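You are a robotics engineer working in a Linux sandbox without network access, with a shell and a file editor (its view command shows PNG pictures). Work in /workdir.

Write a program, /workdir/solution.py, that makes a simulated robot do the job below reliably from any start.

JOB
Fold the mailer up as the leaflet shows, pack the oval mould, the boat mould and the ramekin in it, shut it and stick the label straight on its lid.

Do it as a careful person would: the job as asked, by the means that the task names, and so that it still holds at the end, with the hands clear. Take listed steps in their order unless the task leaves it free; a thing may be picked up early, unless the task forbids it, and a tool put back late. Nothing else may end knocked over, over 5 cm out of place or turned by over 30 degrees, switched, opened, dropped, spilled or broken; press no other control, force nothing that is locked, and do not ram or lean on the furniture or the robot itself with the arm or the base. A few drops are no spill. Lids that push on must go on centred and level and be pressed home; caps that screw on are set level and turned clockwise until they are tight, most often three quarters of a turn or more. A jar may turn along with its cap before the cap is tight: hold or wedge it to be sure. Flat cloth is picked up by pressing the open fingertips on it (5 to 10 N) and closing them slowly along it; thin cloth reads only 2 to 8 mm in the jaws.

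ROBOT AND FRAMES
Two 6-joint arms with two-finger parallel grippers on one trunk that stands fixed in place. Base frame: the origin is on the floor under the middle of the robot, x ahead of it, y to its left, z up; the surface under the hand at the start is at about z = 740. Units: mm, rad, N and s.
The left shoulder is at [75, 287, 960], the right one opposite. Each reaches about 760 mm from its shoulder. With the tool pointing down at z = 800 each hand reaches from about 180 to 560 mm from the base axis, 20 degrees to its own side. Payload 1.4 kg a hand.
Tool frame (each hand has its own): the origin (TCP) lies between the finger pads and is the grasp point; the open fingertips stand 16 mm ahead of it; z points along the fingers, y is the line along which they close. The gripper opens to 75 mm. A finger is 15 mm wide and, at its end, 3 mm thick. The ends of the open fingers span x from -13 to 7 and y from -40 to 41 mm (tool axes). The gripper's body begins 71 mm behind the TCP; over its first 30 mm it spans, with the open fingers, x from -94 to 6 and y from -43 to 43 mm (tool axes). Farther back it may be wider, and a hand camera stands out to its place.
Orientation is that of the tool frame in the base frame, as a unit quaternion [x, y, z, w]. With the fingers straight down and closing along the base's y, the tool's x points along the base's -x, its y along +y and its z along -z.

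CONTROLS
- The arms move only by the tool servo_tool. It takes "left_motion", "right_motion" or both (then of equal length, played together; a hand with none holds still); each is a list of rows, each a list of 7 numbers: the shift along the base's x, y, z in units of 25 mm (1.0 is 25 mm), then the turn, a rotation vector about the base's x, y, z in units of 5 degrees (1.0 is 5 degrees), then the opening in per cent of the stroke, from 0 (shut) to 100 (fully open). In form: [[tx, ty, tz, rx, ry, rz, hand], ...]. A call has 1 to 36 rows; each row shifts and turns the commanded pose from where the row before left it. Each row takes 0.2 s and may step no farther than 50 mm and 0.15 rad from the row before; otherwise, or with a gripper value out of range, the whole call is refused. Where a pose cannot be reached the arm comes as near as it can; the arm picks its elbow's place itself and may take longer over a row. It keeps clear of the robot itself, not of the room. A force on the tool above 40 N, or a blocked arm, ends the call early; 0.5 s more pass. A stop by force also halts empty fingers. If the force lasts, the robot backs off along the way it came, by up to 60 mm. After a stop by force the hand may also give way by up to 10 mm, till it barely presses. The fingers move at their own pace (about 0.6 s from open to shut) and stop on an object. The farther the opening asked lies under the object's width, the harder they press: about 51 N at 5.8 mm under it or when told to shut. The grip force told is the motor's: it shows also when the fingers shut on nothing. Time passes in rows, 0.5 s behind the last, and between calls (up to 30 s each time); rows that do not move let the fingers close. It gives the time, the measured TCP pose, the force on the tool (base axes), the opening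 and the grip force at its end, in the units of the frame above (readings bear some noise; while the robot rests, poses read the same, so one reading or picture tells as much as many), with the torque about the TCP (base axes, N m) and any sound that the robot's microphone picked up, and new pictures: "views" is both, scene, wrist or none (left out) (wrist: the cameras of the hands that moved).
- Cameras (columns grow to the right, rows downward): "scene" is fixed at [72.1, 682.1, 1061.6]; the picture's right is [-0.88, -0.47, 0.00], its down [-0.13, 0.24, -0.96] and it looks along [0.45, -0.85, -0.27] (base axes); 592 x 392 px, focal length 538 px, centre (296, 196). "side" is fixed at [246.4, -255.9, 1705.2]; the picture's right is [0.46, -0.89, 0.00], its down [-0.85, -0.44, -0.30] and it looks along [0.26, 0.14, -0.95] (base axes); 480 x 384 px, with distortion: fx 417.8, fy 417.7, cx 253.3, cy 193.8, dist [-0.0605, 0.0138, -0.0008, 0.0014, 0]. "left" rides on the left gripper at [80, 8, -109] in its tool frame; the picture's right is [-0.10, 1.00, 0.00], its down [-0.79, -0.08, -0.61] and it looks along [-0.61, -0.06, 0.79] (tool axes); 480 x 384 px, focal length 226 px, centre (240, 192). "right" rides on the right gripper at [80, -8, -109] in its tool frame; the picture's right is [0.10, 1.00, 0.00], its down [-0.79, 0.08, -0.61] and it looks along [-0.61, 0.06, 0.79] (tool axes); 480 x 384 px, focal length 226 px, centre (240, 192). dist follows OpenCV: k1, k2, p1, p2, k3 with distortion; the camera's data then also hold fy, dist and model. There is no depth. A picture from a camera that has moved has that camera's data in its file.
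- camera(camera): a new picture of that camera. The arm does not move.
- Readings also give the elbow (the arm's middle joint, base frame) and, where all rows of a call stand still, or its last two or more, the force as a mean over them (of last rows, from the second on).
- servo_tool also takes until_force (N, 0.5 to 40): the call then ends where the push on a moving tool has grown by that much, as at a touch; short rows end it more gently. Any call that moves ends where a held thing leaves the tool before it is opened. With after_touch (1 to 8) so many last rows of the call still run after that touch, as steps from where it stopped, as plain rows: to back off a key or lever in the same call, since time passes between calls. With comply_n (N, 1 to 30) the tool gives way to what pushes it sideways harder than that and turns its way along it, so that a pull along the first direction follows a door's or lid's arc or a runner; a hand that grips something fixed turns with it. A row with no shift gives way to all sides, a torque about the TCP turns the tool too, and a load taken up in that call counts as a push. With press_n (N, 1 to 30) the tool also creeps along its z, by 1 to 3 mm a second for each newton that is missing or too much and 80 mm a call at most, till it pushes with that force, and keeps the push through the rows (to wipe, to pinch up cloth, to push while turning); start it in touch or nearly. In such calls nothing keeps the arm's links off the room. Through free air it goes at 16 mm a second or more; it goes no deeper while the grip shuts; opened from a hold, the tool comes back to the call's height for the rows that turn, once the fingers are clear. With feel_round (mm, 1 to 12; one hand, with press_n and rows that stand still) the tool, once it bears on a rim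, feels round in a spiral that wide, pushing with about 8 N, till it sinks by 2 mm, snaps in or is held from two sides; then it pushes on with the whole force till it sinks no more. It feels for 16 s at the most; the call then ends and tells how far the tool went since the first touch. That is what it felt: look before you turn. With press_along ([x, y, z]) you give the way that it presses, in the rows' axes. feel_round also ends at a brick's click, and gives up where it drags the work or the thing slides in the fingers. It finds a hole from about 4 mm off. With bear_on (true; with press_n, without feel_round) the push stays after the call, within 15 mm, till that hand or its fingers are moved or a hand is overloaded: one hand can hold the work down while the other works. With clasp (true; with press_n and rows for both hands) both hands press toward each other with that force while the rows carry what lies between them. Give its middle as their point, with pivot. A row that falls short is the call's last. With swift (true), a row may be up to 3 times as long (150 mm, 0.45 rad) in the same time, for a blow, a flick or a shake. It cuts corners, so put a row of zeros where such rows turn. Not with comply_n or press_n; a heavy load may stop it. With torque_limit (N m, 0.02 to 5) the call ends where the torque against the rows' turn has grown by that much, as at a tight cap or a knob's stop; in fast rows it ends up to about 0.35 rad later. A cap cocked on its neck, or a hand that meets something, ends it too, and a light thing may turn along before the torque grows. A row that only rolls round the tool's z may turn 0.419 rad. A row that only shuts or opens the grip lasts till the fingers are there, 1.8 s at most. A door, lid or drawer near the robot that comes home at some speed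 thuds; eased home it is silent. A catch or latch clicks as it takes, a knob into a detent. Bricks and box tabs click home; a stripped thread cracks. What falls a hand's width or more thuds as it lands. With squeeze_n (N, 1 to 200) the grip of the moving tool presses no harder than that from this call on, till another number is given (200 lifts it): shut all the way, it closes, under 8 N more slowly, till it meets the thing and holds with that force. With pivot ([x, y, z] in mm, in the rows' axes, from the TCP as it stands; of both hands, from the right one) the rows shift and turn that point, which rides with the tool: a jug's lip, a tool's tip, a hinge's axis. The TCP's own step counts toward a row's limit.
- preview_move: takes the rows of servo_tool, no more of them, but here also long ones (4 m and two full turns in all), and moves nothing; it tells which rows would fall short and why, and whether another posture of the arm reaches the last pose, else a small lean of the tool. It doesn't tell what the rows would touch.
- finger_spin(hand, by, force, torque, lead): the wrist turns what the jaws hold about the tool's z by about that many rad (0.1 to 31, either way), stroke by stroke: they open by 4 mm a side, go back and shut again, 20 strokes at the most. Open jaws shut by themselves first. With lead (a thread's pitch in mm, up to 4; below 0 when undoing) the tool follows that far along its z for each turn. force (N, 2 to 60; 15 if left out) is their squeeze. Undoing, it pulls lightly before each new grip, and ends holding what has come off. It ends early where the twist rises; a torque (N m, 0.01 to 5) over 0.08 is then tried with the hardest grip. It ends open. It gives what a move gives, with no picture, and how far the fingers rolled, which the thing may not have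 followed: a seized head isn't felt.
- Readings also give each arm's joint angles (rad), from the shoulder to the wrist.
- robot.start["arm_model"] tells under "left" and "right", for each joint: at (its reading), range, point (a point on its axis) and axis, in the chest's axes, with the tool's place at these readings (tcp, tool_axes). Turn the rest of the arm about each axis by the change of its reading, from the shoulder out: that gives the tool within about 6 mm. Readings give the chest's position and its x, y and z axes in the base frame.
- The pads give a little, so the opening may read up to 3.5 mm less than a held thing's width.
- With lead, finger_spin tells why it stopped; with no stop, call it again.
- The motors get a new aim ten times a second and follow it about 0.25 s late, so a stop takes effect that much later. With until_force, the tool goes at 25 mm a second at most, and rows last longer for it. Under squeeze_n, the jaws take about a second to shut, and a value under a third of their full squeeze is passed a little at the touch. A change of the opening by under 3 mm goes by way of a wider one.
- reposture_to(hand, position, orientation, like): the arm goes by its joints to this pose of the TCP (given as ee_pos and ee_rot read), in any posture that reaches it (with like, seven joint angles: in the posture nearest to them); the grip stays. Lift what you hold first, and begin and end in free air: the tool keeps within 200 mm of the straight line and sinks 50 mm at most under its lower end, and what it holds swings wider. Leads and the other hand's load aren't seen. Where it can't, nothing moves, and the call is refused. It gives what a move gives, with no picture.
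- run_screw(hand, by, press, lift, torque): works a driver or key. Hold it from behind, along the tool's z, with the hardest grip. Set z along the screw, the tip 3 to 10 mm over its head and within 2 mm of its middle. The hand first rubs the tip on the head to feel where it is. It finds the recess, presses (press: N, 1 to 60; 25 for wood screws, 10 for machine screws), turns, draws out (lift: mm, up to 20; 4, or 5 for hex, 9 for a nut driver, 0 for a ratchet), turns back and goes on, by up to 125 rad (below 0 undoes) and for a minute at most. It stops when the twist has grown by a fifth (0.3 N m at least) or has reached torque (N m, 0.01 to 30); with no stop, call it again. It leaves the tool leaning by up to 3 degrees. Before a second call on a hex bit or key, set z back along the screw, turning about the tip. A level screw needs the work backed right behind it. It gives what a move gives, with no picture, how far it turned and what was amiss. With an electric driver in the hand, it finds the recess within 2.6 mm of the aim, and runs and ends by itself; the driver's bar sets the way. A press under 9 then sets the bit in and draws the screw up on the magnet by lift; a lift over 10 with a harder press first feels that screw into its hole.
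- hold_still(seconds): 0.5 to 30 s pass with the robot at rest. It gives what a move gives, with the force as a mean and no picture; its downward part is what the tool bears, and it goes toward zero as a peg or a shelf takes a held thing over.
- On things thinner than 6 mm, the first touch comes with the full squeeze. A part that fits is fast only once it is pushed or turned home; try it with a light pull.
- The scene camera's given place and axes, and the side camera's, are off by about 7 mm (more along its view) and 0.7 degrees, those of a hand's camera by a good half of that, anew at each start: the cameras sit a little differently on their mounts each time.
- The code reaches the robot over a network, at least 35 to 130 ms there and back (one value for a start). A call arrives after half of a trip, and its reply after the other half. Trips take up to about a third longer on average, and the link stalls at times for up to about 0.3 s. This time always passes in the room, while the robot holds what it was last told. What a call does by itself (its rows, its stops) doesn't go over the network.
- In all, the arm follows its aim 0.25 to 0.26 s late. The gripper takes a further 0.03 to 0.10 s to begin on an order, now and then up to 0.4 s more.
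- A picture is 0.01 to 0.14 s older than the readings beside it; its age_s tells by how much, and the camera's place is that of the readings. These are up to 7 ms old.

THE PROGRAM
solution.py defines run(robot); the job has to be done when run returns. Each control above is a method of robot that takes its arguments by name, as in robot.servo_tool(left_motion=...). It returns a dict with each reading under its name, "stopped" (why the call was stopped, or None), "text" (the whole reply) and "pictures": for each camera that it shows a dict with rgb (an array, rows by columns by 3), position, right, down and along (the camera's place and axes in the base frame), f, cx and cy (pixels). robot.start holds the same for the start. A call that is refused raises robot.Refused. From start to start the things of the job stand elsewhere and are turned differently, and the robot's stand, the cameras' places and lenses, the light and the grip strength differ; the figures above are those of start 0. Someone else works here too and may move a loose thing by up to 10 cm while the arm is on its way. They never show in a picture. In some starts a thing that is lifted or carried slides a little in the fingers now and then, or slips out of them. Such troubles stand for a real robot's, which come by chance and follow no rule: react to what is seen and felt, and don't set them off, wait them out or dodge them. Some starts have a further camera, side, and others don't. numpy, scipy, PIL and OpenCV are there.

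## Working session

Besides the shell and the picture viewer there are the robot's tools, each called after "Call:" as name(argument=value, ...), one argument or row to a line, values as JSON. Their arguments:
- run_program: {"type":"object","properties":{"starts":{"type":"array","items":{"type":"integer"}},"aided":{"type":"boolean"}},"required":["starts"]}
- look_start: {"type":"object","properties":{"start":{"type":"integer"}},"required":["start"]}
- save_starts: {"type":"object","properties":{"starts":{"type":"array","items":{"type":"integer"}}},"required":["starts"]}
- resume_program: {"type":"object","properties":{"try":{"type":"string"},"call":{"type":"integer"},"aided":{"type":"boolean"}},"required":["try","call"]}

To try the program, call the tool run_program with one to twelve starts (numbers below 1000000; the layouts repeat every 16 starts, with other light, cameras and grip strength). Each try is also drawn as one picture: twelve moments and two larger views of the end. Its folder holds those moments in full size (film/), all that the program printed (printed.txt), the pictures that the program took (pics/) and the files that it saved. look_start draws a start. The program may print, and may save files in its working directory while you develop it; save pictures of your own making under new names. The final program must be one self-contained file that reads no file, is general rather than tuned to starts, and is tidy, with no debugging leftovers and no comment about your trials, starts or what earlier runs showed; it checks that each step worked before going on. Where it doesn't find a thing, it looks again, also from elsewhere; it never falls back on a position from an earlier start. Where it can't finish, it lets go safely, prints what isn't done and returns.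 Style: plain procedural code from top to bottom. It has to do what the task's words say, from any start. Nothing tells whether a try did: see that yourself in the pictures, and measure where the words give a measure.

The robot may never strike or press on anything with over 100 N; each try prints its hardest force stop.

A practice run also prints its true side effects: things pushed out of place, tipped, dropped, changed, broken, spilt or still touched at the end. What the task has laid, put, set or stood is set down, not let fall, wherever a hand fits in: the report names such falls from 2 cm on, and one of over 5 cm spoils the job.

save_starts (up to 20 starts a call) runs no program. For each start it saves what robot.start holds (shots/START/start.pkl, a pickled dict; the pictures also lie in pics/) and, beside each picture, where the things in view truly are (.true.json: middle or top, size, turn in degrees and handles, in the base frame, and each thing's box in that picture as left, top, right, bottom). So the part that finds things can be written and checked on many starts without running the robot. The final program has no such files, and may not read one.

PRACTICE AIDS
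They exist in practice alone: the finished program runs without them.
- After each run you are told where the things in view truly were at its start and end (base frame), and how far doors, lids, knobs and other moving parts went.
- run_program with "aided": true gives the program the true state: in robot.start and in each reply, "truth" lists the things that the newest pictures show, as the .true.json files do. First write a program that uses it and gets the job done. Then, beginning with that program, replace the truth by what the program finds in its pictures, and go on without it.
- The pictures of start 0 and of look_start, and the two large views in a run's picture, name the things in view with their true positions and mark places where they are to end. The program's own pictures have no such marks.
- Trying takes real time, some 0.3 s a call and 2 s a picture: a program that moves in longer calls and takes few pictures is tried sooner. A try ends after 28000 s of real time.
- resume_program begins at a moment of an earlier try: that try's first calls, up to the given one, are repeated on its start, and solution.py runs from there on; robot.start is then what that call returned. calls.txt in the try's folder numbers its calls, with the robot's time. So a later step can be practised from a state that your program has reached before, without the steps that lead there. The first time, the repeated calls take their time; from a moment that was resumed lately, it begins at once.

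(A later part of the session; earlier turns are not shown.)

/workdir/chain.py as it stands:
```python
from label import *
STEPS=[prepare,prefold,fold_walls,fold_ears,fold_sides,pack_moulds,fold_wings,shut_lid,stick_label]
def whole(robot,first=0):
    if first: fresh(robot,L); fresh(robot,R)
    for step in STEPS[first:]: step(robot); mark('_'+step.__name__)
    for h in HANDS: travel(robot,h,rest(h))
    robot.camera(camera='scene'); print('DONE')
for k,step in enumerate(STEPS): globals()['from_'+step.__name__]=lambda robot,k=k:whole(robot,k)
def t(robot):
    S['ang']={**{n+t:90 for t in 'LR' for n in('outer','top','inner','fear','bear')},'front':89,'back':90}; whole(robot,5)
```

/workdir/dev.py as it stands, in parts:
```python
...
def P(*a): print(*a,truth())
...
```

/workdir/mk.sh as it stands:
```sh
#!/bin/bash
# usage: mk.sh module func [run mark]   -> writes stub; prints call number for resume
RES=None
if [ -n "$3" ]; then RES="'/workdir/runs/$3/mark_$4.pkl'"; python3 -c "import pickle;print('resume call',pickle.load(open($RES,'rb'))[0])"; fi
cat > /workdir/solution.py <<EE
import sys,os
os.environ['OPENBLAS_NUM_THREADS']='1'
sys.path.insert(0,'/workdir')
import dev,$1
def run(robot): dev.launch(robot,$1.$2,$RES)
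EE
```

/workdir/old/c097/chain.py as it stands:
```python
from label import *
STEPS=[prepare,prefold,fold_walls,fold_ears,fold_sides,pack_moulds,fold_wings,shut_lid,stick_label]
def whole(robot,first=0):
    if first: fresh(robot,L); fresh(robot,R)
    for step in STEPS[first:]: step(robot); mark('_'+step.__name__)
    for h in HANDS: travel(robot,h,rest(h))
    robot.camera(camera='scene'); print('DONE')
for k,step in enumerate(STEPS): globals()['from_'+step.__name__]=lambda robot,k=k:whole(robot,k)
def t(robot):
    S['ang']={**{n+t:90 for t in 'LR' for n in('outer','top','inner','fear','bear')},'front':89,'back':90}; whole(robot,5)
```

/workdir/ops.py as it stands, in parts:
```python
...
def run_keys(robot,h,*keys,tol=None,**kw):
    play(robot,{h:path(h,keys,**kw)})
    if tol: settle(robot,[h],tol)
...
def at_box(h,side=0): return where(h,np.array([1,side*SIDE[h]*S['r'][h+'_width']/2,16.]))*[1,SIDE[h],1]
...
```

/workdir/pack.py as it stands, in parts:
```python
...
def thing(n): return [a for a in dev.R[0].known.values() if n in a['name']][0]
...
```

```bash
cd /workdir && cat seen.py begin.py pre.py label.py dev.py devlog.py
```

```text
from ops import *
from room import *
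import pickle
VIEW=key((18,18,45),[-50,100,130])
OUT=key((10,40,45),[-20,190,130])
def brownness(rgb):
    a=balanced(rgb); return np.minimum(a[...,0]-a[...,2],4*(a[...,0]-a[...,1]))
def fit_box(v,B,ang):
    """the box's pose that matches its outline in a picture: the share of the outline that does, the pose, the folds and the camera in the box's frame"""
    names=NAMES[1:]; start=np.array([ang.get(n,0.) for n in names]); x=np.zeros(9+len(names))
    spread=np.r_[8,8,4,[0.3]*3,[1.5]*3,[7 if ang.get(n) else 3 for n in names]]; moved=lambda x:B@pose(rotv([0,0,np.radians(x[2])]),[x[0],x[1],0])
    model=lambda x:(frames(dict(zip(names,start+x[9:]))),inv(moved(x))@nudge(v['C'],x[3:9]))
    for reach in(18,14,10,7,5,3,2,2):
        m=match_edges(v,*model(x),reach); w=2/reach/np.sqrt(1+(edge_gaps(*model(x),m)/(reach/3))**2)
        x=solve(lambda x:np.r_[edge_gaps(*model(x),m)*w,x/spread],x,1,0.01)
    return (np.abs(edge_gaps(*model(x),m))<1).sum()/max(m[4],60),moved(x),dict(zip(names,start+x[9:])),model(x)[1]
def search_box(v,B,ang):
    """poses far and wide round B at which the box would cover the card in the picture"""
    F=frames(ang)[SAMP[::5,0].astype(int)]; P=np.einsum('ijk,ik->ij',F[:,:3,:2],SAMP[::5,1:3]-4*SAMP[::5,3:5])+F[:,:3,3]
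    card=np.where(v['mask']>0,0.6,colours(v['rgb'])[0]); g=np.stack(np.meshgrid(*[np.arange(-120,121,10.)]*2,[0]),-1).reshape(-1,1,3); found=[]
    for a in range(-30,31,10):
        u=proj(v['C'],at(B@turned(a),P)+g); score=map_coordinates(card,[u[...,1],u[...,0]],order=0,cval=0.6).mean(1)
        found.append((score.max(),shifted(B@turned(a),g[score.argmax(),0])))
    return [B for _,B in sorted(found,key=lambda f:-f[0])[:3]]
def sight_box(v):
    """the best fit of the box in a picture, first where it was last and then round about"""
    v['f']=brownness(v['rgb']); fit=fit_box(v,S['box'],S['ang'])
    if fit[0]>0.5: return fit
    other=max((fit_box(v,B,S['ang']) for B in search_box(v,S['box'],S['ang'])),key=lambda f:f[0])
    return other if other[0]>fit[0]+0.1 else fit
def silhouette(C,ang):
    mask=np.zeros((384,480),np.uint8)
    draw_hulls(mask,C,[at(T,np.c_[poly,np.full(len(poly),THICK/2)]) for T,poly in zip(frames(ang),POLY)]); return mask
def fold_seen(v,fit,name):
    """a panel's angle: as fitted, unless card shows where it would stand at a smaller one"""
    _,_,ang,C=fit; votes=np.where(colours(v['rgb'])[0],1,-2)*(cv2.dilate(silhouette(C,ang),np.ones((7,7)))|v['mask']==0)
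    return max([(100,ang[name])]+[((votes*silhouette(C,{**ang,name:a})).sum(),a) for a in np.arange(-60,ang[name],5.)])[1]
def apart(A_,B):
    """how far two poses of the box differ at its sides"""
    return np.linalg.norm(at(A_,[[0,100,0],[0,-100,0]])-at(B,[[0,100,0],[0,-100,0]]),axis=1).max()
def observe(robot,h,slack=0,**folded):
    """look at the box with a free hand and note its pose, if that differs by more than slack; tells how far the named panels fall short of their angles"""
    S['ang'].update(folded); run_keys(robot,h,OUT,step=25,still=0); before=S['box']
    for k in(VIEW,mv(VIEW,0,30,70),mv(VIEW,-20,80,110)):
        run_keys(robot,h,k); v=look(robot,h); fit=sight_box(v)
        if fit[0]>0.35: break
    audit(robot,v,fit,folded)
    if fit[0]<=0.35: raise RuntimeError('the mailer is not to be seen')
    far=apart(fit[1],before); S['view']=v
    if far>30: go(robot,h,raised(S[h]['aim'],120))
    if far>slack: S['box']=fit[1]
    run_keys(robot,h,*[mv(OUT,z=120)]*int(far>30),OUT,step=25,still=0)
    return max([a-fold_seen(v,fit,name) for name,a in folded.items()],default=0)
def audit(robot,v,fit,folded):
    share,B,ang,_=fit; d=inv(S['box'])@B; out=dict(v=v,B0=S['box'],a0=dict(S['ang']),folded=folded); text=''
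    if dev.R[0].known and 'G' in S:
        Bt=S['G']@true_box(); e=inv(Bt)@B; out.update(B=Bt,ang=angles()); text=f"err {e[:2,3]} {heading(e):.1f} "
    print('obs',v['h'],round(share,2),'moved',d[:2,3],round(heading(d),1),text,*[f'{n}={fold_seen(v,fit,n):.0f}' for n in folded],*[f'{n}~{a:.0f}' for n,a in ang.items() if abs(a-S['ang'].get(n,0))>9])
    pickle.dump(out,open(f'obs{dev.R[0].n:03d}.pkl','wb'))
from pack import *
from seen import *
LOOKOUTS=[(R,480,-340),(L,450,230),(R,520,-200),(L,500,60),(R,400,-420),(L,330,280)]
def find_things(views):
    """tells whether the table, the label and the moulds all show in these pictures"""
    S['table']=find_table(views); S['bare']=bare_map(views,S['box']); S['moulds']={}
    S['label']=next((B for B in map(find_label,sorted(views,key=lambda v:v['C'][1,3])) if B is not None),None)
    if S['table'] is None or S['label'] is None: return False
    for name in list(MOULDS)[::-1]:
        share,B=max((find_mould(v,name) for v in views),key=lambda f:f[0]); print('found',name,share)
        if share<0.4: return False
        S['moulds'][name]=B
    return True
def survey(robot):
    """look round till all things are found"""
    S['ang']={}
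    for k,(h,x,y) in enumerate(LOOKOUTS):
        az=np.degrees(np.arctan2(y-300*SIDE[h],x-60))
        go(robot,h,raised(rest(h),40),gaze(h,az,10,0,[x,y,TABLE],380),step=40,rstep=0.13); S['views'].append(look(robot,h)); go(robot,h,rest(h),step=40,rstep=0.13)
        if k%2 and find_things(S['views']): return
    raise RuntimeError('not all things are to be seen')
def choose_places():
    """where the blank is first bent and where it is folded: clear of the neighbour, the feeder and the leaflet"""
    y=max(np.clip(at(S['table'],[100,495,0])[1],-45,0),S['label'][1,3]+325); edge=S['edge']=at(S['table'],[0,-S['table'][1,3],0])[0]
    x=np.clip(322,edge+122,edge+134) if edge<266 else np.clip(edge+36,368,390)
    S['first']=planar(x,max(y,-15),0); S['work']=planar(min(edge+155,390),y,0); print('table',S['table'][:2,3],'first',S['first'][:2,3])
def blend(A_,B,t): return planar(*(A_[:2,3]*(1-t)+B[:2,3]*t),heading(A_)*(1-t)+heading(B)*t)
def clear_way(robot):
    """put aside the moulds that lie on the blank or in its way"""
    poses=[blend(a,b,t) for a,b in((S['box'],S['first']),(S['first'],planar(395,S['work'][1,3],0))) for t in np.linspace(0,1,7)]
    for name in list(MOULDS)[::-1]:
        h=SEATS[name][0]
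        for _ in range(4):
            if swept(at(S['moulds'][name],mould_points(name)),poses).min()>(1 if _ else 10): break
            spy(robot,h,name); park(robot,h,name,poses)
    S['wanted']=None
def see_blank(robot,h):
    B=S['box']; az=np.degrees(np.arctan2(B[1,3]-300*SIDE[h],B[0,3]-60))
    for tilt,dist in((20,260),(10,330)):
        travel(robot,h,gaze(h,az,tilt,0,at(B,[20,30*SIDE[h],0]),dist),0); v=look(robot,h)
        if measure_blank(v,B): S['box']=flatten(v['C']@inv(v['seen'])); return
    raise RuntimeError('the blank is not in sight')
def drag_hold(h,poses):
    """the hand's lean and a spot on the blank at which it has room in all these poses of the blank"""
    holds=[(att,[x,y*SIDE[h],THICK]) for x,y in((0,115),(32,115),(150,100)) for att in((5,22,45),(-5,22,80))]
    return max(holds,key=lambda hold:min(20,margin(h,[lean(h,*hold[0],at(B,hold[1])+[0,0,z]) for B in poses for z in(0,60)],0)))
def drag(robot,goal,F=7):
    """slide the flat blank under the fingertips of both hands"""
    start=S['box']; holds={h:drag_hold(h,[start,goal]) for h in HANDS}; spots={h:holds[h][1] for h in HANDS}
    T=lambda h,B,z=0:lean(h,*holds[h][0],at(B,spots[h])+[0,0,z])
    for h in HANDS: travel(robot,h,T(h,start,60),0)
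    play(robot,{h:track(h,[T(h,start,10)]) for h in HANDS}); settle(robot,HANDS,2)
    play(robot,{h:track(h,[T(h,start)],step=5,still=0)+[(T(h,start),0,np.array([0,0,-F]))]*2 for h in HANDS})
    way={h:at(goal,spots[h])-at(start,spots[h]) for h in HANDS}; pull={h:way[h]/(np.linalg.norm(way[h])+3)*0.45*F for h in HANDS}
    steps=np.linspace(0,1,int(max(map(np.linalg.norm,way.values()))/10)+2)[1:]
    for _ in range(4):
        play(robot,{h:[(T(h,blend(start,goal,t)),0,pull[h]-[0,0,F]) for t in[*steps,1]] for h in HANDS}); steps=[1]; lag={h:-miss(h)*[1,1,0] for h in HANDS}; print('drag',*lag.values(),*pull.values())
        if max(map(np.linalg.norm,lag.values()))<2.5: break
        for h in HANDS: pull[h]=pull[h]+np.clip(0.7*lag[h]/yielding(h,tip(h),lag[h]/np.linalg.norm(lag[h])),-3,3)
    play(robot,{h:track(h,[T(h,goal),T(h,goal,60)],step=15) for h in HANDS}); S['box']=goal
def straighten(robot):
    for _ in range(4):
        see_blank(robot,L); d=inv(S['first'])@S['box']; print('blank',d[:2,3],round(heading(d),1))
        if abs(d[0,3])<7 and abs(d[1,3])<12 and abs(heading(d))<4: return
        travel(robot,L,rest(L)); drag(robot,blend(S['box'],S['first'],1.15)); travel(robot,R,rest(R))
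def gauge():
    if dev.R[0].known: S['G']=S['box']@inv(true_box())
def prepare(robot):
    calibrate(robot); survey(robot); choose_places(); gauge(); mark('cal')
    clear_way(robot); mark('clear')
from begin import *
def rubkey(t,N,steep):
    """the fingertip that lifts the blank's front edge by friction, raised by t about the back crease"""
    c,s=cs(t); return key((steep,12,90),[51.5-160*c,24,160*s-0.5],75,(N*c+1.2*s,0,1.2*c-N*s))
def liftkey(t):
    """the same fingertip once the edge rests on its pad"""
    x,z=under(51.5,160,t,18,ramp(t,[35,60],[16,24])); c,s=cs(t); N=ramp(t,[35,50],[3.5,1.2])
    return key((18,20,90),[x,24,z],ramp(t,[40,60],[75,30]),(N*c,0,0.3*N*s))
def heldkey(t,w):
    c,s=cs(t); return key((18,20,90),[39.8-103*c,24,33+103*s],w)
PIN=key((-17,50,60),[92,-24,3])
def touch_edge(robot,k,N):
    """set the fingertip on the table before the front edge and slide it up against the edge"""
    run_keys(robot,L,mv(k,-7,0,25),mv(k,-7,0,8),side=-1,step=10,tol=1.5)
    run_keys(robot,L,mv(k,-7,0,8),load(mv(k,-7),(0,0,-4)),side=-1,step=4)
    run_keys(robot,L,load(mv(k,-7),(0,0,-4)),load(k,(N+1,0,-3)),side=-1,step=2,still=2)
def lift_base(robot,N):
    """raise the blank's front half about the back crease; tells whether the fingers then hold the front wall"""
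    steep=np.clip((S['box'][0,3]-318)/1.8,4,18); k=free(rubkey(0,0,steep)); log=lambda n:P(n,at_box(L,-1),W())
    travel(robot,L,kpose(L,mv(k,-3,0,70),-1)[0],75); travel(robot,R,kpose(R,mv(PIN,z=55))[0],0); press(robot,R,PIN[:3],PIN[3:5],21)
    touch_edge(robot,k,N); run_keys(robot,L,*[rubkey(t,N,steep) for t in(0,2,4,8,16,25)],side=-1,step=6); log('up')
    run_keys(robot,L,*[rubkey(t,n,steep) for t,n in((25,N),(16,N),(9,N-1))],mv(k,-7,0,22),side=-1,step=6)
    touch_edge(robot,k,N-1); log('touch'); run_keys(robot,L,*[rubkey(t,N,steep) for t in(0,2,4,8,14,20)],liftkey(35),side=-1,step=6); log('on')
    run_keys(robot,L,*[liftkey(t) for t in np.linspace(35,62,6)],heldkey(66,25),heldkey(66,10),heldkey(66,0),side=-1,step=10,still=3); P('pinch',at_box(L,-1),S['r']['left_width'],W())
    run_keys(robot,R,mv(PIN,z=12),key((0,42,70),[105,90,70]),key((5,40,90),[60,150,130]),step=20)
    return on_card(L)
def prefold(robot):
    """bend the front wall up by lifting the base with it and laying the base down again"""
    for N in(5,6.5,4,6):
        straighten(robot); mark('straight')
        if lift_base(robot,N): break
        travel(robot,R,rest(R))
    else: raise RuntimeError('the front edge cannot be lifted')
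    run_keys(robot,L,*[heldkey(t,0) for t in np.linspace(66,0,8)],side=-1,step=12); P('down',at_box(L,-1),W())
    S['box']=shifted(S['box'],bv([7,0,0])); carry(robot,L,S['work']); mark('pre')
from pre import *
def pinch_pose(B,x,z,y=0):
    """the tool's pose for a flat pinch at the near end of a label that lies along B's x"""
    Rm=rotv([0,np.radians(36),0])@tool(-30,90,-90,[0,0,0])[:3,:3]; return B@pose(Rm,np.array([x,y,z])-Rm@TIP)
HELD=inv(pinch_pose(np.eye(4),0,0))@pose(rotv([0,np.radians(36),0]),[0,0,0])@pose(np.eye(3),[29,0,0])
def tell(name):
    if not dev.R[0].known: return
    a=thing('label'); b=true_box(); print(name,at(inv(b),a['centre']),'yaw',round(a['yaw']+90-heading(b)),a['tilt'],a['foot_top_z'],'tip',where(R),where(L),b[:2,3])
def keep(v,name,B):
    im=v['rgb'].copy()
    for u in proj(v['C'],at(B,np.c_[label_outline()[0],np.zeros(48)])): cv2.circle(im,tuple(np.int32(u+0.5)),0,(255,0,0),-1)
    cv2.imwrite(name+'.png',im[...,::-1]); pickle.dump((v,B),open(name+'.pkl','wb'))
def seek_label(robot):
    for dist in(230,290):
        for T in lookouts(R,S['label'][:3,3],dist):
            travel(robot,R,T,75); B=find_label(look(robot,R))
            if B is not None: S['label']=B; return
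    raise RuntimeError('the label is not to be seen')
def take_label(robot):
    """pinch the end of the label that stands out of the feeder and peel the label off"""
    for _ in range(3):
        seek_label(robot); B=S['label']; travel(robot,R,pinch_pose(B,-75,70,10),24); go(robot,R,pinch_pose(B,-62,18,8),step=15)
        B=fit_label(look(robot,R),B,(9,5,4,2,2))
        if B is None: go(robot,R,pinch_pose(S['label'],-75,70,10)); print('no refit'); continue
        print('refit',(inv(S['label'])@B)[:3,3],heading(inv(S['label'])@B))
        go(robot,R,pinch_pose(B,-44,5),step=10,tol=1.5); go(robot,R,pinch_pose(B,-29,4),step=5,tol=1); jaw(robot,R,0)
        go(robot,R,pinch_pose(B,-27,20),pinch_pose(B,-28,45),pinch_pose(B,-40,80),step=6); go(robot,R,pinch_pose(B,-85,80),step=15); tell('taken')
        if fit_label(look(robot,R),B) is None: return
        jaw(robot,R,24)
    raise RuntimeError('the label does not come off the feeder')
ABOVE=key((-4,20,90),[40,40,170])
def lay_label(robot):
    """touch the label's far end to the lid, roll the rest down, and draw the fingers out while the other hand pins it"""
    spot=lambda:S['box']@shifted(np.eye(4),[0,-20,61]); arc=lambda a:pinch_pose(spot(),28-57*cs(a)[0],57*cs(a)[1]+6); a=(-4,28,90); aside=key(a,[40,130,140])
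    observe(robot,L,slack=9); run_keys(robot,L,OUT,aside); travel(robot,R,raised(arc(38),45)); go(robot,R,raised(arc(38),14),step=12,tol=1); tell('over')
    run_keys(robot,L,aside,ABOVE,step=25); v=look(robot,L); share,B,_,_=sight_box(v); due=(B@inv(S['box']) if share>0.35 else np.eye(4))@true_pose(R)@HELD; keep(v,'held',due)
    seen=fit_label(v,due,(14,9,5,3,2),0.3); trim=np.eye(4)
    if seen is not None: d=inv(due)@seen; trim=HELD@inv(shifted(turned(heading(d)),[d[0,3],d[1,3],0]))@inv(HELD); print('trim',share,d[:3,3],heading(d))
    go(robot,R,raised(arc(38),10)@trim,step=5,tol=1); go(robot,R,*[arc(t)@trim for t in(38,28,16,4)],step=4); tell('laid')
    press(robot,L,a,[26,-20],14,z=60); jaw(robot,R,8); T=S[R]['aim']
    go(robot,R,shifted(T,bv([-24,0,0])),step=2); tell('out'); run_keys(robot,L,key(a,[26,-20,60]),key(a,[28,-20,85]),ABOVE,aside,step=20)
    go(robot,R,shifted(T,bv([-35,-30,45])),step=15); travel(robot,R,rest(R)); run_keys(robot,L,aside,ABOVE,key(a,[15,-20,85]),step=25)
    for x in(9,-9,-28):
        run_keys(robot,L,key(a,[at_box(L)[0],-20,72]),key(a,[x,-20,72]),key(a,[x,-20,60]),key(a,[x,-20,60],0,(0,0,-9)),step=6,still=2)
    run_keys(robot,L,key(a,[-28,-20,75]),ABOVE,step=20); v=look(robot,L); share,B,_,_=sight_box(v); due=B@inv(S['box'])@spot(); keep(v,'stuck',due); seen=fit_label(v,due,(14,9,5,3,2)); tell('end')
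    run_keys(robot,L,ABOVE,aside,step=25)
    if seen is None: raise RuntimeError('the label is not seen on the lid')
    print('label',(inv(due)@seen)[:3,3],heading(inv(due)@seen))
def stick_label(robot):
    take_label(robot); mark('label'); lay_label(robot)
import sys,pickle,os,builtins,time,traceback
import numpy as np, devlog, core
np.set_printoptions(precision=1,suppress=True,linewidth=200)
R=[None]; SEEN={}
def short(n): return n[7:].replace('left ','L').replace('right ','R').replace('front ear','fear').replace('back ear','bear').replace(' wall','').replace('wall ','').replace('lid wing','wing').replace('tuck ','')
def truth():
    t=R[0].last.get('truth') or []
    return ' '.join(f"{short(a['name'])}={a['now']:.0f}" for a in sorted(t,key=lambda a:short(a['name'])) if 'now' in a and abs(SEEN.get(a['name'],0)-a['now'])>1.5 and not SEEN.update({a['name']:a['now']}))+' '+' '.join(f"@{a['centre']} {a['yaw']+90:.0f} t{a['tilt']}" for a in t if a['name']=='mailer')
def P(*a): print(*a,truth())
def mark(name):
    pickle.dump((R[0].n,core.S),open(f'mark_{name}.pkl','wb')); print('MARK',name)
def launch(robot,fn,resume=None):
    robot=devlog.Proxy(robot); R[0]=robot; f=open('out.txt','w'); t0=time.time()
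    builtins.print=lambda *a,**k:(f.write(' '.join(map(str,(robot.n,)+a))+'\n'),f.flush())
    for m in list(sys.modules.values()):
        if getattr(m,'__file__','') and str(m.__file__).startswith('/workdir/') and hasattr(m,'mark'): m.mark=mark; m.note=P
    watch()
    if resume:
        robot.n,s=pickle.load(open(resume,'rb')); core.S.update(s)
    else: core.begin(robot.start)
    try: fn(robot)
    except Exception: print(traceback.format_exc())
    mark('end'); print('END real',round(time.time()-t0),'cpu',round(time.process_time()),'sim',robot.last.get('time_s'))
def watch():
    import room
    play=core.play
    def watched(robot,tracks,*a,**k):
        if 'first' in core.S:
            for h,t in tracks.items():
                q=core.joints(h); least={}
                for T,w,F in t[::2]+t[-1:]:
                    q=core.ik(h,T,q)[0]
                    for n,g in room.room_gap(h,q,w,6,True).items(): least[n]=min(least.get(n,99),g)
                near={n:g for n,g in least.items() if g<6 and n not in('box','lid','table')}
                if near: print('NEAR',h,near)
        return play(robot,tracks,*a,**k)
    for m in list(sys.modules.values()):
        if str(getattr(m,'__file__','')).startswith('/workdir/') and getattr(m,'play',None) is play: m.play=watched
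import pickle, copy
class Proxy:
    def __init__(s,robot,state=None):
        s._r=robot; s.start=robot.start; s.Refused=robot.Refused; s._f=open('log.pkl','wb'); s.n=0; s.known={}; s.tag=''; s.last=robot.start
        s._dump('start',{},robot.start)
    def _dump(s,name,kw,r):
        s.known.update({a['name']:a for a in r.get('truth') or []})
        pickle.dump(dict(n=s.n,name=name,kw=kw,r=r,tag=s.tag),s._f); s._f.flush()
    def __getattr__(s,name):
        f=getattr(s._r,name)
        def call(**kw):
            r=f(**kw); s.n+=1; s._dump(name,kw,r); s.last=r; return r
        return call
def load(path):
    out=[]
    with open(path+'/log.pkl','rb') as f:
        while True:
            try: out.append(pickle.load(f))
            except EOFError: return out
```

```bash
cd /workdir && ls runs | tail -12; W=170 ./rd.sh runs/099_start19 front 40; echo; W=170 ./rd.sh runs/099_start16 front 30; cat t11.py rd.sh
```

```text
098_start25
098_start26
098_start31
099_start16
099_start19
099_start21
099_start24
099_start27
099_start28
099_start29
099_start30
100_start19

import devlog,sys,numpy as np,dev
np.set_printoptions(precision=1,suppress=True,linewidth=200)
L=devlog.load('runs/'+sys.argv[1]); h=sys.argv[2]; names=sys.argv[5:]
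for e in L[int(sys.argv[3]):int(sys.argv[4])+1]:
    r=e['r']; t={dev.short(a['name']):a.get('now',a.get('centre')) for a in r.get('truth') or []}
    print(e['n'],e['name'][:5],len(e['kw'].get(h+'_motion',[])),r.get(h+'_ee_pos'),r.get(h+'_ft_force'),r.get(h+'_width'),r.get(h+'_grip_force'),(r.get('stopped') or '')[:40],*[f'{n}={t[n]}' for n in names if n in t])
#!/bin/bash
# rd.sh run_dir from_mark [lines]
awk "/MARK $2/{f=1} f" /workdir/runs/$1/out.txt | grep -v 'swing\|creep\|File\|\^\^\|^    \|NOTE\|NEAR' | sed 's/ @\[.*//' | cut -c1-${W:-150} | head -${3:-400}awk: fatal: cannot open file `/workdir/runs/runs/099_start19/out.txt' for reading: No such file or directory
awk: fatal: cannot open file `/workdir/runs/runs/099_start16/out.txt' for reading: No such file or directory
```

```bash
cd /workdir && W=170 ./rd.sh 099_start19 front 45; echo; W=170 ./rd.sh 099_start16 front 30; echo;  W=170 ./rd.sh 099_start28 front 16
```

```text
202 MARK front
203 by [226.6  86.   49. ] 
204 lid [-64.8  56.  126.4] Ltop=2 front=85
206 (array([11.4, 37.4, 46.2]), array([0., 0., 0.])) [ 0.1 43.7 40. ] back=23
207 (array([11.4, 37.4, 46.2]), array([0.7, 0. , 1.3])) [ 5.5 41.4 40.6] 
208 (array([11.4, 37.4, 46.2]), array([1. , 0. , 2.5])) [ 7.4 39.1 44.1] 
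209 (array([21.1, 35.2, 36.1]), array([1.2, 0. , 2.9])) [19.6 36.  37.6] 
210 more [16.9 35.  30.4] [-2.5 43.1 21.3] N 7.5 lag -13.0 
211 more [13.2 35.  25.3] [-1.8 43.1 16.7] N 5.4 lag -11.1 
212 more [10.9 35.  21.1] [ 2.2 40.5 14.6] N 4.0 lag -7.7 
213 more [ 9.3 35.  17.5] [ 0.5 40.9  9.3] N 3.9 lag -9.2 
214 more [ 8.3 35.  14.5] [ 1.3 40.4  7.6] N 3.2 lag -7.5 
215 back 
216 off 
220 obs right 0.61 moved [ 1.4 -3.3] 0.9 err [-0.8 -1.4] 0.6  back=25 bearL=-35 bearR=-30
222 by [224.   86.6  46.6] 
223 lid [-64.4  56.7 126.3] 
225 (array([11.4, 37.4, 46.2]), array([0., 0., 0.])) [ 1.4 43.2 39.1] 
226 (array([11.4, 37.4, 46.2]), array([0.6, 0. , 1.6])) [ 9.1 39.9 42.9] 
227 (array([11.4, 37.4, 46.2]), array([0.6, 0. , 2.3])) [ 9.5 38.5 44.2] 
228 (array([21.1, 35.2, 36.1]), array([0.7, 0. , 2.7])) [18.  36.7 37.7] 
229 more [16.9 35.  30.4] [-5.1 45.4 20. ] N 7.5 lag -14.9 
230 more [13.2 35.  25.3] [ 0.8 42.7 16. ] N 4.7 lag -11.1 
231 more [10.9 35.  21.1] [ 3.1 41.3 12.6] N 3.4 lag -9.4 
232 more [ 9.3 35.  17.5] [ 4.3 39.8 10.4] N 2.7 lag -7.6 
233 more [ 8.3 35.  14.5] [ 4.4 39.7  8.2] N 2.6 lag -6.6 
234 back 
235 off 
239 obs right 0.55 moved [ 0.1 -1.2] 0.0 err [-1.6 -2.6] 0.7  back=25 bearL=-35 bearR=-31
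241 by [224.5  85.9  44.9] 
242 lid [-65.   56.6 124.8] 
244 (array([11.4, 37.4, 46.2]), array([0., 0., 0.])) [ 0.3 42.5 41.1] 
245 (array([11.4, 37.4, 46.2]), array([0.7, 0. , 1. ])) [ 8.3 39.1 42.4] 
246 (array([11.4, 37.4, 46.2]), array([0.8, 0. , 1.9])) [ 9.  37.4 43. ] 
247 (array([21.1, 35.2, 36.1]), array([0.9, 0. , 2.6])) [19.6 35.5 38.7] 
248 more [16.9 35.  30.4] [-4.4 45.  20.5] N 7.5 lag -14.2 
249 more [13.2 35.  25.3] [ 0.5 41.6 16.9] N 4.9 lag -10.4 
250 more [10.9 35.  21.1] [ 0.6 41.4 11.7] N 3.9 lag -10.7 
251 more [ 9.3 35.  17.5] [ 3.2 40.  10.3] N 2.7 lag -7.8 
252 more [ 8.3 35.  14.5] [ 4.5 38.4  9.7] N 2.6 lag -5.1 
253 back 
254 off 
258 obs right 0.56 moved [ 0.  -1.2] -0.1 err [-1.6 -3.7] 0.6  back=25 bearL=-35 bearR=-31
259 Traceback (most recent call last):
RuntimeError: the back wall does not stay up

175 MARK front
176 by [226.3  86.6  54.1] 
177 lid [-64.5  56.6 127.8] Ltop=2 back=23 front=85
179 (array([11.4, 37.4, 46.2]), array([0., 0., 0.])) [ 2.3 42.4 41.2] 
180 (array([11.4, 37.4, 46.2]), array([0.6, 0. , 0.9])) [ 5.6 39.9 41.1] 
181 (array([11.4, 37.4, 46.2]), array([0.9, 0. , 1.9])) [ 8.5 38.7 42.6] 
182 (array([21.1, 35.2, 36.1]), array([1. , 0. , 2.6])) [21.6 35.2 40. ] 
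183 (array([21.1, 35.2, 36.1]), array([1.1, 0. , 1.8])) [22.7 34.4 39.4] 
184 (array([21.1, 35.2, 36.1]), array([1. , 0. , 1.1])) [21.3 35.9 35.2] 
185 more [16.9 35.  30.4] [ 1.1 42.  19. ] N 7.5 lag -13.8 
186 more [13.2 35.  25.3] [-0.8 43.1 14. ] N 5.6 lag -13.2 
187 more [10.9 35.  21.1] [ 0.2 42.3  9.8] N 3.9 lag -12.5 
188 more [ 9.3 35.  17.5] [ 2.9 40.9  8.3] N 2.6 lag -9.8 
189 more [ 8.3 35.  14.5] [ 3.  39.8  7.4] N 2.6 lag -7.6 
190 back 
191 off 
195 obs right 0.61 moved [-1.8 -5.8] 0.5 err [-3.7 -3. ] 0.6  back=25 bearL=-35 bearR=-27
197 by [228.4  83.5  52. ] 
198 lid [-59.4  53.8 126.9] lid=8
200 (array([11.4, 37.4, 46.2]), array([0., 0., 0.])) [ 4.1 40.5 50. ] Lbear=-5 Rbear=-5 back=139
201 (array([11.4, 37.4, 46.2]), array([ 0.7,  0. , -1. ])) [10.  39.3 47.7] lid=4
202 (array([21.1, 35.2, 36.1]), array([ 0.8,  0. , -1.4])) [16.  38.8 40.3] lid=2
203 (array([21.1, 35.2, 36.1]), array([ 1.3,  0. , -2.5])) [15.8 38.5 39.7] 
204 (array([21.1, 35.2, 36.1]), array([ 1.8,  0. , -3.4])) [16.1 38.7 39.4] Lbear=-7 Rbear=-7
205 more [16.9 35.  30.4] [13.  39.3 37.1] N 7.5 lag 4.3 Lbear=-11 Rbear=-11 back=142
206 more [16.9 35.  30.4] [11.7 39.1 36.1] N 8.8 lag 3.2 Lbear=-14 Rbear=-14
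207 more [16.9 35.  30.4] [11.4 39.3 35.8] N 9.7 lag 2.8 Lbear=-16 Rbear=-16 back=144
208 more [13.2 35.  25.3] [10.  39.7 33.7] N 13.1 lag 6.7 Lbear=-21 Rbear=-21 back=146
209 more [13.2 35.  25.3] [ 8.8 39.7 32.2] N 15.1 lag 5.1 Lbear=-25 Rbear=-25
210 more [13.2 35.  25.3] [ 6.7 40.  30.7] N 16.6 lag 3.3 Lbear=-29 Rbear=-29 back=149

210 MARK front
211 by [224.2  84.9  50.5] 
212 lid [-59.7  55.9 127.3] Ltop=2 lid=8
214 (array([11.4, 37.4, 46.2]), array([0., 0., 0.])) [ 3.3 38.5 50.9] Lbear=-5 back=138 front=85
215 (array([11.4, 37.4, 46.2]), array([ 0.7,  0. , -1.2])) [ 3.3 38.8 47.9] Lbear=-7 back=140
216 (array([11.4, 37.4, 46.2]), array([ 1.4,  0. , -1.8])) [ 7.2 39.6 46.8] lid=6
217 (array([21.1, 35.2, 36.1]), array([ 1.8,  0. , -2.1])) [16.7 38.8 39. ] Rbear=-8 lid=1
218 (array([21.1, 35.2, 36.1]), array([ 2.2,  0. , -2.8])) [16.  38.4 38.2] Lbear=-9
219 (array([21.1, 35.2, 36.1]), array([ 2.6,  0. , -3.4])) [16.4 38.1 38.2] Rbear=-10
220 more [16.9 35.  30.4] [12.6 38.6 35.7] N 7.5 lag 3.0 Lbear=-13 Rbear=-13 back=143
221 more [16.9 35.  30.4] [12.1 38.9 34.5] N 8.4 lag 1.9 Lbear=-16 Rbear=-16
222 more [13.2 35.  25.3] [10.2 38.9 32.2] N 11.5 lag 5.4 Lbear=-21 Rbear=-21 back=146
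223 more [13.2 35.  25.3] [ 8.6 39.  30.7] N 13.1 lag 3.7 Lbear=-26 Rbear=-26
224 more [13.2 35.  25.3] [ 8.  39.5 30.1] N 14.2 lag 3.0 Lbear=-28 Rbear=-28 back=149
225 more [10.9 35.  21.1] [ 6.5 39.5 27.9] N 17.6 lag 5.5 Lbear=-33 Rbear=-33 back=151
226 more [10.9 35.  21.1] [ 4.6 40.7 25. ] N 19.3 lag 2.4 Lbear=-43 Rbear=-43 back=153 lid=-5
```

```bash
cd /workdir && cat kin.py vis.py
```

```text
import numpy as np
from scipy.spatial.transform import Rotation as Rot
SIDE={'left':1,'right':-1}
LO=np.array([-2.583,-1.535,0.035,-1.535,0.035,-2.059]); HI=np.array([3.019,2.059,3.054,1.535,3.106,2.059])
Q0=np.array([0,0,np.pi/2,0,np.pi/2,0])
def rotv(v):
    a=np.sqrt(v[0]*v[0]+v[1]*v[1]+v[2]*v[2])
    if a<1e-12: return np.eye(3)
    x,y,z=v[0]/a,v[1]/a,v[2]/a; K=np.array([[0,-z,y],[z,0,-x],[-y,x,0]])
    return np.eye(3)+np.sin(a)*K+(1-np.cos(a))*K@K
def logr(R): return Rot.from_matrix(R).as_rotvec()
def pose(R,p):
    T=np.eye(4);T[:3,:3]=R;T[:3,3]=p;return T
def inv(T): return pose(T[:3,:3].T,-T[:3,:3].T@T[:3,3])
def fk(h,q):
    s=SIDE[h]
    P=np.array([[60,0,919.],[80,0,960],[80,0,1224],[325,0,1284],[399,0,1284],[434.3,0,1284]])+[0,300*s,0]
    A=np.array([[0,0,-s],[0,1,0],[0,1,0],[0,1,0],[0,0,s],[-s,0,0.]])
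    R=np.eye(3);t=np.zeros(3);Pw=[];Aw=[]
    for j in range(6):
        Pw.append(R@P[j]+t);Aw.append(R@A[j])
        r=rotv(A[j]*(q[j]-Q0[j])); t=t+R@(P[j]-r@P[j]); R=R@r
    T=pose(R@np.array([[0,0,1],[0,1,0],[-1,0,0.]]),R@np.array([565.3,300*s,1240])+t)
    return T,np.array(Pw),np.array(Aw)
def jac(T,P,A): return np.vstack([np.cross(A,T[:3,3]-P).T,A.T])
def ik(h,Tg,q=None,n=60):
    q=np.array([0.5,0.5,1.2,1.0,1.57,0.]) if q is None else np.array(q,float)
    W=np.array([1,1,1,200,200,200.])
    for i in range(n):
        T,P,A=fk(h,q); e=np.r_[Tg[:3,3]-T[:3,3],logr(Tg[:3,:3]@T[:3,:3].T)]*W
        if np.abs(e).max()<0.02: break
        J=jac(T,P,A)*W[:,None]
        d=np.linalg.solve(J.T@J+100*np.eye(6),J.T@e); d*=min(1,0.4/np.abs(d).max())
        q=np.clip(q+d,LO,HI)
    return q,np.linalg.norm(e)
def six(r,h): return np.delete(np.array(r[h+'_joint angles']),2)
def readpose(r,h): return pose(Rot.from_quat(r[h+'_ee_rot']).as_matrix(),r[h+'_ee_pos'])
def campose(c): return pose(np.column_stack([c['right'],c['down'],c['along']]),c['position'])
import numpy as np, cv2
from kin import *
from scipy.ndimage import map_coordinates
THICK=3.0
def _half():
    wing=[(111+44*t-21.8*t*(1-t),77+48*t+21.8*t*(1-t)) for t in np.linspace(0,1,6)]
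    return dict(
     outer=('base',88.2,[(-53,88.2),(-53,146.3),(-48.9,146.3),(48.9,146.3),(53,146.3),(53,88.2)],(2,5)),
     top=('outer',146.3,[(-48.9,146.3),(-48.9,153.1),(48.9,153.1),(48.9,146.3)],(1,3)),
     inner=('top',153.1,[(-48.7,153.1),(-45.8,209),(45.8,209),(48.7,153.1)],(3,)),
     fear=('front',84.8,[(-106.7,84.8),(-105.4,106.5),(-91.2,131.4),(-58,131.4),(-54.5,127),(-54,84.8)],(5,)),
     bear=('back',84.8,[(54,84.8),(54.5,127),(58,131.4),(91.2,131.4),(105.4,106.5),(106.7,84.8)],(5,)),
     wing=('lid',77,wing+[(184.8,125),(201.3,77)],(7,)))
def build():
    corner=[(237.2+22.8*np.sin(t),49.3+22.8*np.cos(t)) for t in np.linspace(0,np.pi/2,5)]
    notch=[(-108.5+12*np.cos(t),12*np.sin(t)) for t in np.linspace(-np.pi/2,np.pi/2,7)]
    P={'base':(None,None,None,[(-51.5,-88.2),(-51.5,88.2),(51.5,88.2),(51.5,-88.2)],(0,1,2,3)),
       'front':('base',(-51.5,0),(0,1,0),[(-51.5,84.8),(-51.5,-84.8),(-108.5,-84.8),*notch,(-108.5,84.8)],(0,1,10)),
       'back':('base',(51.5,0),(0,-1,0),[(51.5,-84.8),(51.5,84.8),(109.1,84.8),(109.1,-84.8)],(0,1,2,3)),
       'lid':('back',(109.1,0),(0,-1,0),[(109.1,-77),(109.1,77),(210,77),(210,-77)],(0,1,2,3)),
       'flap':('lid',(210,0),(0,-1,0),[(210,-72.1),(210,72.1),*corner,*[(x,-y) for x,y in corner[::-1]]],(0,))}
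    for tag,s in (('L',1),('R',-1)):
        for n,(par,y,poly,creases) in _half().items():
            P[n+tag]=(par+tag if par in('outer','top') else par,(0,s*y),(s,0,0),[(a,s*b) for a,b in poly],creases)
    return P
PANELS=build(); NAMES=list(PANELS); IDX={n:i for i,n in enumerate(NAMES)}
POLY=[np.array(PANELS[n][3],float) for n in NAMES]
def frames(ang):
    F=[]
    for n,(par,pt,ax,_,_) in PANELS.items():
        if par is None: F.append(np.eye(4)); continue
        R=rotv(np.array(ax)*np.radians(ang.get(n,0.))); c=np.array([*pt,THICK/2])
        F.append(F[IDX[par]]@pose(R,c-R@c))
    return np.array(F)
def samples(gap=5.0):
    out=[]
    def add(i,poly,creases,sign):
        poly=np.array(poly,float); nxt=np.roll(poly,-1,0); area=np.sum(poly[:,0]*nxt[:,1]-poly[:,1]*nxt[:,0])
        for k,(a,b) in enumerate(zip(poly,nxt)):
            L=np.linalg.norm(b-a); n=max(1,int(L/gap)); d=(b-a)/L; nrm=np.array([d[1],-d[0]])*np.sign(area)*sign
            for t in (np.arange(n)+1)/(n+1): out.append([i,*(a+(b-a)*t),*nrm,k in creases])
    for i,n in enumerate(NAMES): add(i,POLY[i],PANELS[n][4],1)
    for s in (1,-1): add(0,[(-10.6,78.8*s),(10.6,78.8*s),(10.6,83.3*s),(-10.6,83.3*s)],(),-1)
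    return np.array(out)
SAMP=samples()
MASKS=[]
for poly in POLY:
    m=np.zeros((800,800),np.uint8); cv2.fillPoly(m,[np.int32(np.round((poly+400)*16))],1,shift=4); MASKS.append(m)
MASKS=np.array(MASKS)
FOC,CEN=225.7,np.array([239.5,191.5])
def proj(C,P):
    Q=(P-C[:3,3])@C[:3,:3]; return Q[...,:2]/np.maximum(Q[...,2:],1)*FOC+CEN
def rays(C,u): return np.c_[(u-CEN)/FOC,np.ones(len(u))]@C[:3,:3].T
def cast(F,o,d):
    """distance along rays d from o to each panel's mid-plane (inf where it misses)"""
    out=np.full((len(F),len(d)),np.inf)
    for i,T in enumerate(F):
        oo=(o-T[:3,3])@T[:3,:3]; dd=d@T[:3,:3]; t=(THICK/2-oo[2])/np.where(np.abs(dd[:,2])<1e-9,1e-9,dd[:,2])
        p=np.clip(np.round(oo[:2]+dd[:,:2]*t[:,None])+400,0,799).astype(int)
        out[i]=np.where((t>0)&(MASKS[i,p[:,1],p[:,0]]>0),t,np.inf)
    return out
def hand_hulls(w):
    f=np.array([[6,0,17],[6,3,17],[-6,0,17],[-6,3,17],[6,26,-62],[6,0,-62],[-70,0,-62],[-70,22,-62],[-50,12,-33]],float)+[0,w/2,0]
    box=lambda x0,x1,y,z0,z1: np.array([[x,b,z] for x in (x0,x1) for b in(-y,y) for z in (z0,z1)],float)
    return [f,f*[1,-1,1],box(-94,6,max(46,w/2+26),-68,-56),box(-94,6,48,-100,-62),box(-76,-12,32,-230,-100)]
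def draw_hulls(mask,C,hulls,val=1):
    for H in hulls:
        Q=(H-C[:3,3])@C[:3,:3]
        near=Q[:,2]<8
        if near.all(): continue
        if near.any():
            a=Q[~near][:,None];b=Q[near][None]; t=(a[...,2]-8)/(a[...,2]-b[...,2]); Q=np.r_[Q[~near],(a+(b-a)*t[...,None]).reshape(-1,3)]
        u=np.clip(Q[:,:2]/Q[:,2:]*FOC+CEN,-3e4,3e4)
        cv2.fillConvexPoly(mask,cv2.convexHull(np.int32(u)),val)
def edge_points(F,C):
    """model edge samples that show against something that is not card"""
    i=SAMP[:,0].astype(int); T=F[i]; o=C[:3,3]
    up=np.einsum('ij,ij->i',o-T[:,:3,3],T[:,:3,2])>THICK/2
    loc=np.c_[SAMP[:,1:3],up*THICK]; P=np.einsum('ijk,ik->ij',T[:,:3,:3],loc)+T[:,:3,3]
    N=np.einsum('ijk,ik->ij',T[:,:3,:2],SAMP[:,3:5]); u=proj(C,P); t=proj(C,P+np.cross(T[:,:3,2],N))-u
    t/=np.linalg.norm(t,axis=1)[:,None]+1e-9; n=np.c_[-t[:,1],t[:,0]]; across=((proj(C,P+N)-u)*n).sum(1); n*=np.sign(across)[:,None]
    depth=(P-o)@C[:3,2]
    hit=cast(F,o,rays(C,u)); hit[i,np.arange(len(i))]=np.inf
    seen=(hit.min(0)>depth-8)&(depth>15)&(np.abs(across)*depth/FOC>0.12)
    behind=cast(F,o,rays(C,u+n*(1.5+2.5*FOC/np.maximum(depth,15))[:,None])).min(0)
    slot=np.arange(len(i))>=len(i)-10
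    return i,loc,u,n,seen,np.isfinite(behind)&~slot,depth
def find_edges(f,u,n,reach):
    s=np.arange(-reach-1.5,reach+1.51,0.5); Q=u[:,None]+n[:,None]*s[None,:,None]
    V=map_coordinates(f,[Q[...,1],Q[...,0]],order=1,mode='nearest'); G=V[:,:-4]-V[:,4:]; k=G.argmax(1); g=G.max(1)
    w=np.maximum(G-0.6*g[:,None],0)*(np.abs(np.arange(G.shape[1])-k[:,None])<4)
    return (w*s[2:-2]).sum(1)/(w.sum(1)+1e-9),g
def cardness(rgb):
    a=cv2.GaussianBlur(rgb.astype(np.float32),(0,0),0.7); return a[...,0]-0.7*a[...,1]
def rob(r,c): return np.sign(r)*c*np.sqrt(np.log1p((r/c)**2))
def solve(f,x,n=3,eps=1e-3):
    for _ in range(n):
        r=f(x); J=np.array([(f(x+eps*e)-r)/eps for e in np.eye(len(x))]).T
        x=x-np.linalg.solve(J.T@J+1e-9*np.eye(len(x)),J.T@r)
    return x
```

```bash
cd /workdir && cat dry.py && cat > x1.py <<'E'
from chain import *
def lk(t,y,r0,o0):
    c,s=cs(t); dn=7*s+(28+(55-y)*0.6)*max(c,0); r=np.interp(t,[30,145],[r0,r0-5])
    return key((np.interp(t,[30,90],[20,0]),np.interp(t,[50,90],[o0,45]),np.interp(t,[100,145],[0,30])),[51.5+r*c+dn*s,y,1.5+r*s-dn*c])
def tl(robot):
    for y,r0,o0 in((55,176,42),(42,170,52)):
        k=lk(20,y,r0,o0); out=np.r_[0,0,0,0,87-y,12,0,0,0,0]
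        run_keys(robot,R,key((8,35,0),[30,150,90]),key((20,42,0),[170,165,130]),k+out*2,k+out,step=25); P('by',at_box(R))
        run_keys(robot,R,k+out,k); P('in',at_box(R))
        for t in(28,36,44,52,60,68):
            run_keys(robot,R,lk(t,y,r0,o0),still=0); robot.camera(camera='scene'); print(t,at_box(R),A('back','lid','flap','Louter'),thing('mailer')['centre'],thing('mailer')['tilt'],thing('mailer')['yaw'])
        run_keys(robot,R,*[lk(t,y,r0,o0) for t in(60,40,20)],k+out,k+2*out,key((20,42,0),[170,165,130]),step=20)
E
./mk.sh x1 tl 099_start16 front
```

```text
import sys,pickle,builtins,time,traceback,types
import chain,core,dev,room,begin,seen,pack,label,lid,steps,pre,ops,cal,find
from chain import *
MODS=[sys.modules[n] for n in 'chain core room begin seen pack label lid steps pre ops cal find'.split()]; REP={}
def put(name,f):
    for m in MODS: setattr(m,name,f)
def who():
    f=sys._getframe(2)
    while f.f_code.co_name in('go','run_keys','travel','both','press','push','settle','fplay','carry'): f=f.f_back
    return f.f_code.co_name
def note(k,v): k=(who(),k); REP[k]=min(REP.get(k,1e9),round(v))
def fplay(robot,tracks,*a,**k):
    n=max(map(len,tracks.values())); q={h:joints(h) for h in HANDS}; w={h:S[h]['grip'] for h in HANDS}
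    for i in [*range(0,n,2),n-1]:
        for h,t in tracks.items():
            T,w[h],F=t[min(i,len(t)-1)]; q[h],e=ik(h,T,q[h]); read=q[h]-S[h]['off']; over=np.maximum(read-HI,LO-read).max()
            if e>2: note(h[0]+' reach',-e)
            if over>0.01: note(h[0]+' limit',-np.degrees(over))
            for name,g in room_gap(h,q[h],w[h],6,True).items():
                if g<6 and name not in('box','lid'): note(h[0]+' '+name,g)
                if g<-5 and name=='feeder' and 'V' in sys.argv[0]+__import__('os').environ.get('V',''): out(who(),at(inv(S['box'])@T,TIP).round(),g,S['label'][:3,3].round(),round(heading(S['label'])),S['table'][:2,3].round())
        g=arms_gap(L,q[L],w[L],balls(R,q[R],w[R]))
        if g<0: note('arms',g)
    for h,t in tracks.items():
        S[h].update(q=q[h]-S[h]['off']-sag(h,q[h]),aim=t[-1][0],grip=t[-1][1],F=t[-1][2]); S['r'][h+'_width']=max(t[-1][1],2.5)
    S['heard']=['click']; return S['r']
def fjaw(robot,h,w): S[h]['grip']=w; S['r'][h+'_width']=max(w,2.5); S['heard']=['click']; return w,0
put('play',fplay); put('jaw',fjaw); put('settle',lambda *a:None); put('look',lambda r,h:{}); put('P',lambda *a:None); put('W',lambda:''); put('A',lambda *a:''); put('mark',lambda n:None)
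put('sight_box',lambda v:(1,S['box'],S['ang'],None)); put('audit',lambda *a:None); put('fold_seen',lambda v,f,n:S['ang'][n]); put('tinted',lambda v:v); put('keep',lambda *a:None)
put('find_mould',lambda v,n,*a:(1,S['moulds'][n])); put('fit_mould',lambda v,n,B,*a:(B,1)); put('find_label',lambda v:S['label']); put('fit_label',lambda v,B,*a:B if a else None); put('measure_blank',lambda v,B:v.update(C=B,seen=np.eye(4)) or True)
dev.R[0]=types.SimpleNamespace(known={},n=0); out=sys.stdout.write; out=lambda *a:sys.stdout.write(" ".join(map(str,a))+"\n"); put('print',lambda *a,**k:None)
for s in sys.argv[1:]:
    S.clear(); S.update(pickle.load(open(f'/workdir/pics/S{s.rstrip("f")}.pkl','rb'))); REP.clear(); t0=time.time(); S['ang']={}; S['wanted']=None
    if s[-1]=='f': S['table'][0,3]=354; S['box'][0,3]=440
    choose_places(); edge=S['table'][0,3]; y=S['work'][1,3]
    S['r']={h+k:75 for h in HANDS for k in('_width','_grip_force','_ft_force')}
    for h in HANDS: S[h].update(q=reach(h,rest(h))-S[h]['off'],grip=75,F=np.zeros(3),aim=rest(h))
    try:
        for h in HANDS: travel(None,h,rest(h))
        clear_way(None)
        for step in STEPS[1:]: step(None)
        for h in HANDS: travel(None,h,rest(h))
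    except Exception: out(traceback.format_exc()[-500:])
    out('==',s,round(edge),round(y),round(time.time()-t0),'; '.join(f'{a}:{b} {v}' for (a,b),v in REP.items()))
resume call 175
```

Call:
run_program(
  starts=[16],
  aided=true,
)

```text
start 16: the program ran to its end; ended at 4 s after 1 calls; force stops 0; side effects: none; picture: runs/101_start16/film.png
truly, at the start (base frame, mm): mailer middle [385.0, -49.0, 741.0], turned -116.0 degrees; oval mould middle [408.0, -349.0, 749.0], turned 83.0 degrees; mailer inside top [389.0, -50.0, 743.0], turned -116.0 degrees; boat mould middle [366.0, 231.0, 748.0], turned 139.0 degrees; ramekin middle [589.0, 131.0, 751.0], turned 111.0 degrees; label middle [522.0, -366.0, 815.0], turned -82.0 degrees; mailer right wall top middle [319.0, -183.0, 741.0], turned to -0.0 degrees (shut 90.0, open 0.0); mailer right outer wall middle [333.0, -154.0, 741.0], turned to -0.0 degrees (shut 90.0, open 0.0); mailer right inner wall middle [305.0, -211.0, 741.0], turned to -0.0 degrees (shut 90.0, open 0.0); mailer right back ear middle [408.0, -180.0, 741.0], turned to 0.0 degrees (shut 90.0, open 0.0); mailer front wall middle [313.0, -13.0, 741.0], turned to 0.0 degrees (shut 90.0, open 0.0); mailer left front ear middle [362.0, 83.0, 741.0], turned to -0.0 degrees (shut 90.0, open 0.0); mailer right front ear middle [267.0, -110.0, 741.0], turned to -0.0 degrees (shut 90.0, open 0.0); mailer right lid wing middle [485.0, -208.0, 741.0], turned to 0.0 degrees (shut 90.0, open 0.0); mailer back wall middle [457.0, -85.0, 741.0], turned to -0.0 degrees (shut 90.0, open 0.0); mailer left outer wall middle [438.0, 57.0, 741.0], turned to -0.0 degrees (shut 90.0, open 0.0)
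truly, at the end (base frame, mm): mailer middle [385.0, -49.0, 741.0], turned -116.0 degrees; oval mould middle [408.0, -349.0, 749.0], turned 83.0 degrees; mailer inside top [389.0, -50.0, 743.0], turned -116.0 degrees; boat mould middle [366.0, 231.0, 748.0], turned 139.0 degrees; ramekin middle [589.0, 131.0, 751.0], turned 111.0 degrees; label middle [522.0, -366.0, 815.0], turned -82.0 degrees; mailer right lid wing middle [485.0, -208.0, 741.0], turned to 0.0 degrees (shut 90.0, open 0.0); mailer tuck flap middle [595.0, -153.0, 741.0], turned to -0.0 degrees (shut 90.0, open 0.0); mailer lid middle [528.0, -120.0, 741.0], turned to -0.0 degrees (shut 90.0, open 0.0); label feeder middle [567.0, -360.0, 777.0], turned -82.0 degrees; mailer right back ear middle [408.0, -180.0, 741.0], turned to 0.0 degrees (shut 90.0, open 0.0); mailer front wall middle [313.0, -13.0, 741.0], turned to 0.0 degrees (shut 90.0, open 0.0); mailer back wall middle [457.0, -85.0, 741.0], turned to -0.0 degrees (shut 90.0, open 0.0); mailer left front ear middle [362.0, 83.0, 741.0], turned to -0.0 degrees (shut 90.0, open 0.0); mailer left lid wing middle [572.0, -32.0, 741.0], turned to 0.0 degrees (shut 90.0, open 0.0); leaflet middle [749.0, -65.0, 873.0], turned -90.0 degrees
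truly, parts that move: mailer right wall top turns from 90 (shut) to 0 (open) degrees: -0 at the start, -0 to -0 on the way, -0 at the end; mailer right outer wall turns from 90 (shut) to 0 (open) degrees: -0 at the start, -0 to -0 on the way, -0 at the end; mailer right inner wall turns from 90 (shut) to 0 (open) degrees: -0 at the start, -0 to -0 on the way, -0 at the end; mailer right back ear turns from 90 (shut) to 0 (open) degrees: 0 at the start, 0 to 0 on the way, 0 at the end; mailer front wall turns from 90 (shut) to 0 (open) degrees: 0 at the start, 0 to 0 on the way, 0 at the end; mailer left front ear turns from 90 (shut) to 0 (open) degrees: -0 at the start, -0 to -0 on the way, -0 at the end; mailer right front ear turns from 90 (shut) to 0 (open) degrees: -0 at the start, -0 to -0 on the way, -0 at the end; mailer right lid wing turns from 90 (shut) to 0 (open) degrees: 0 at the start, 0 to 0 on the way, 0 at the end
```

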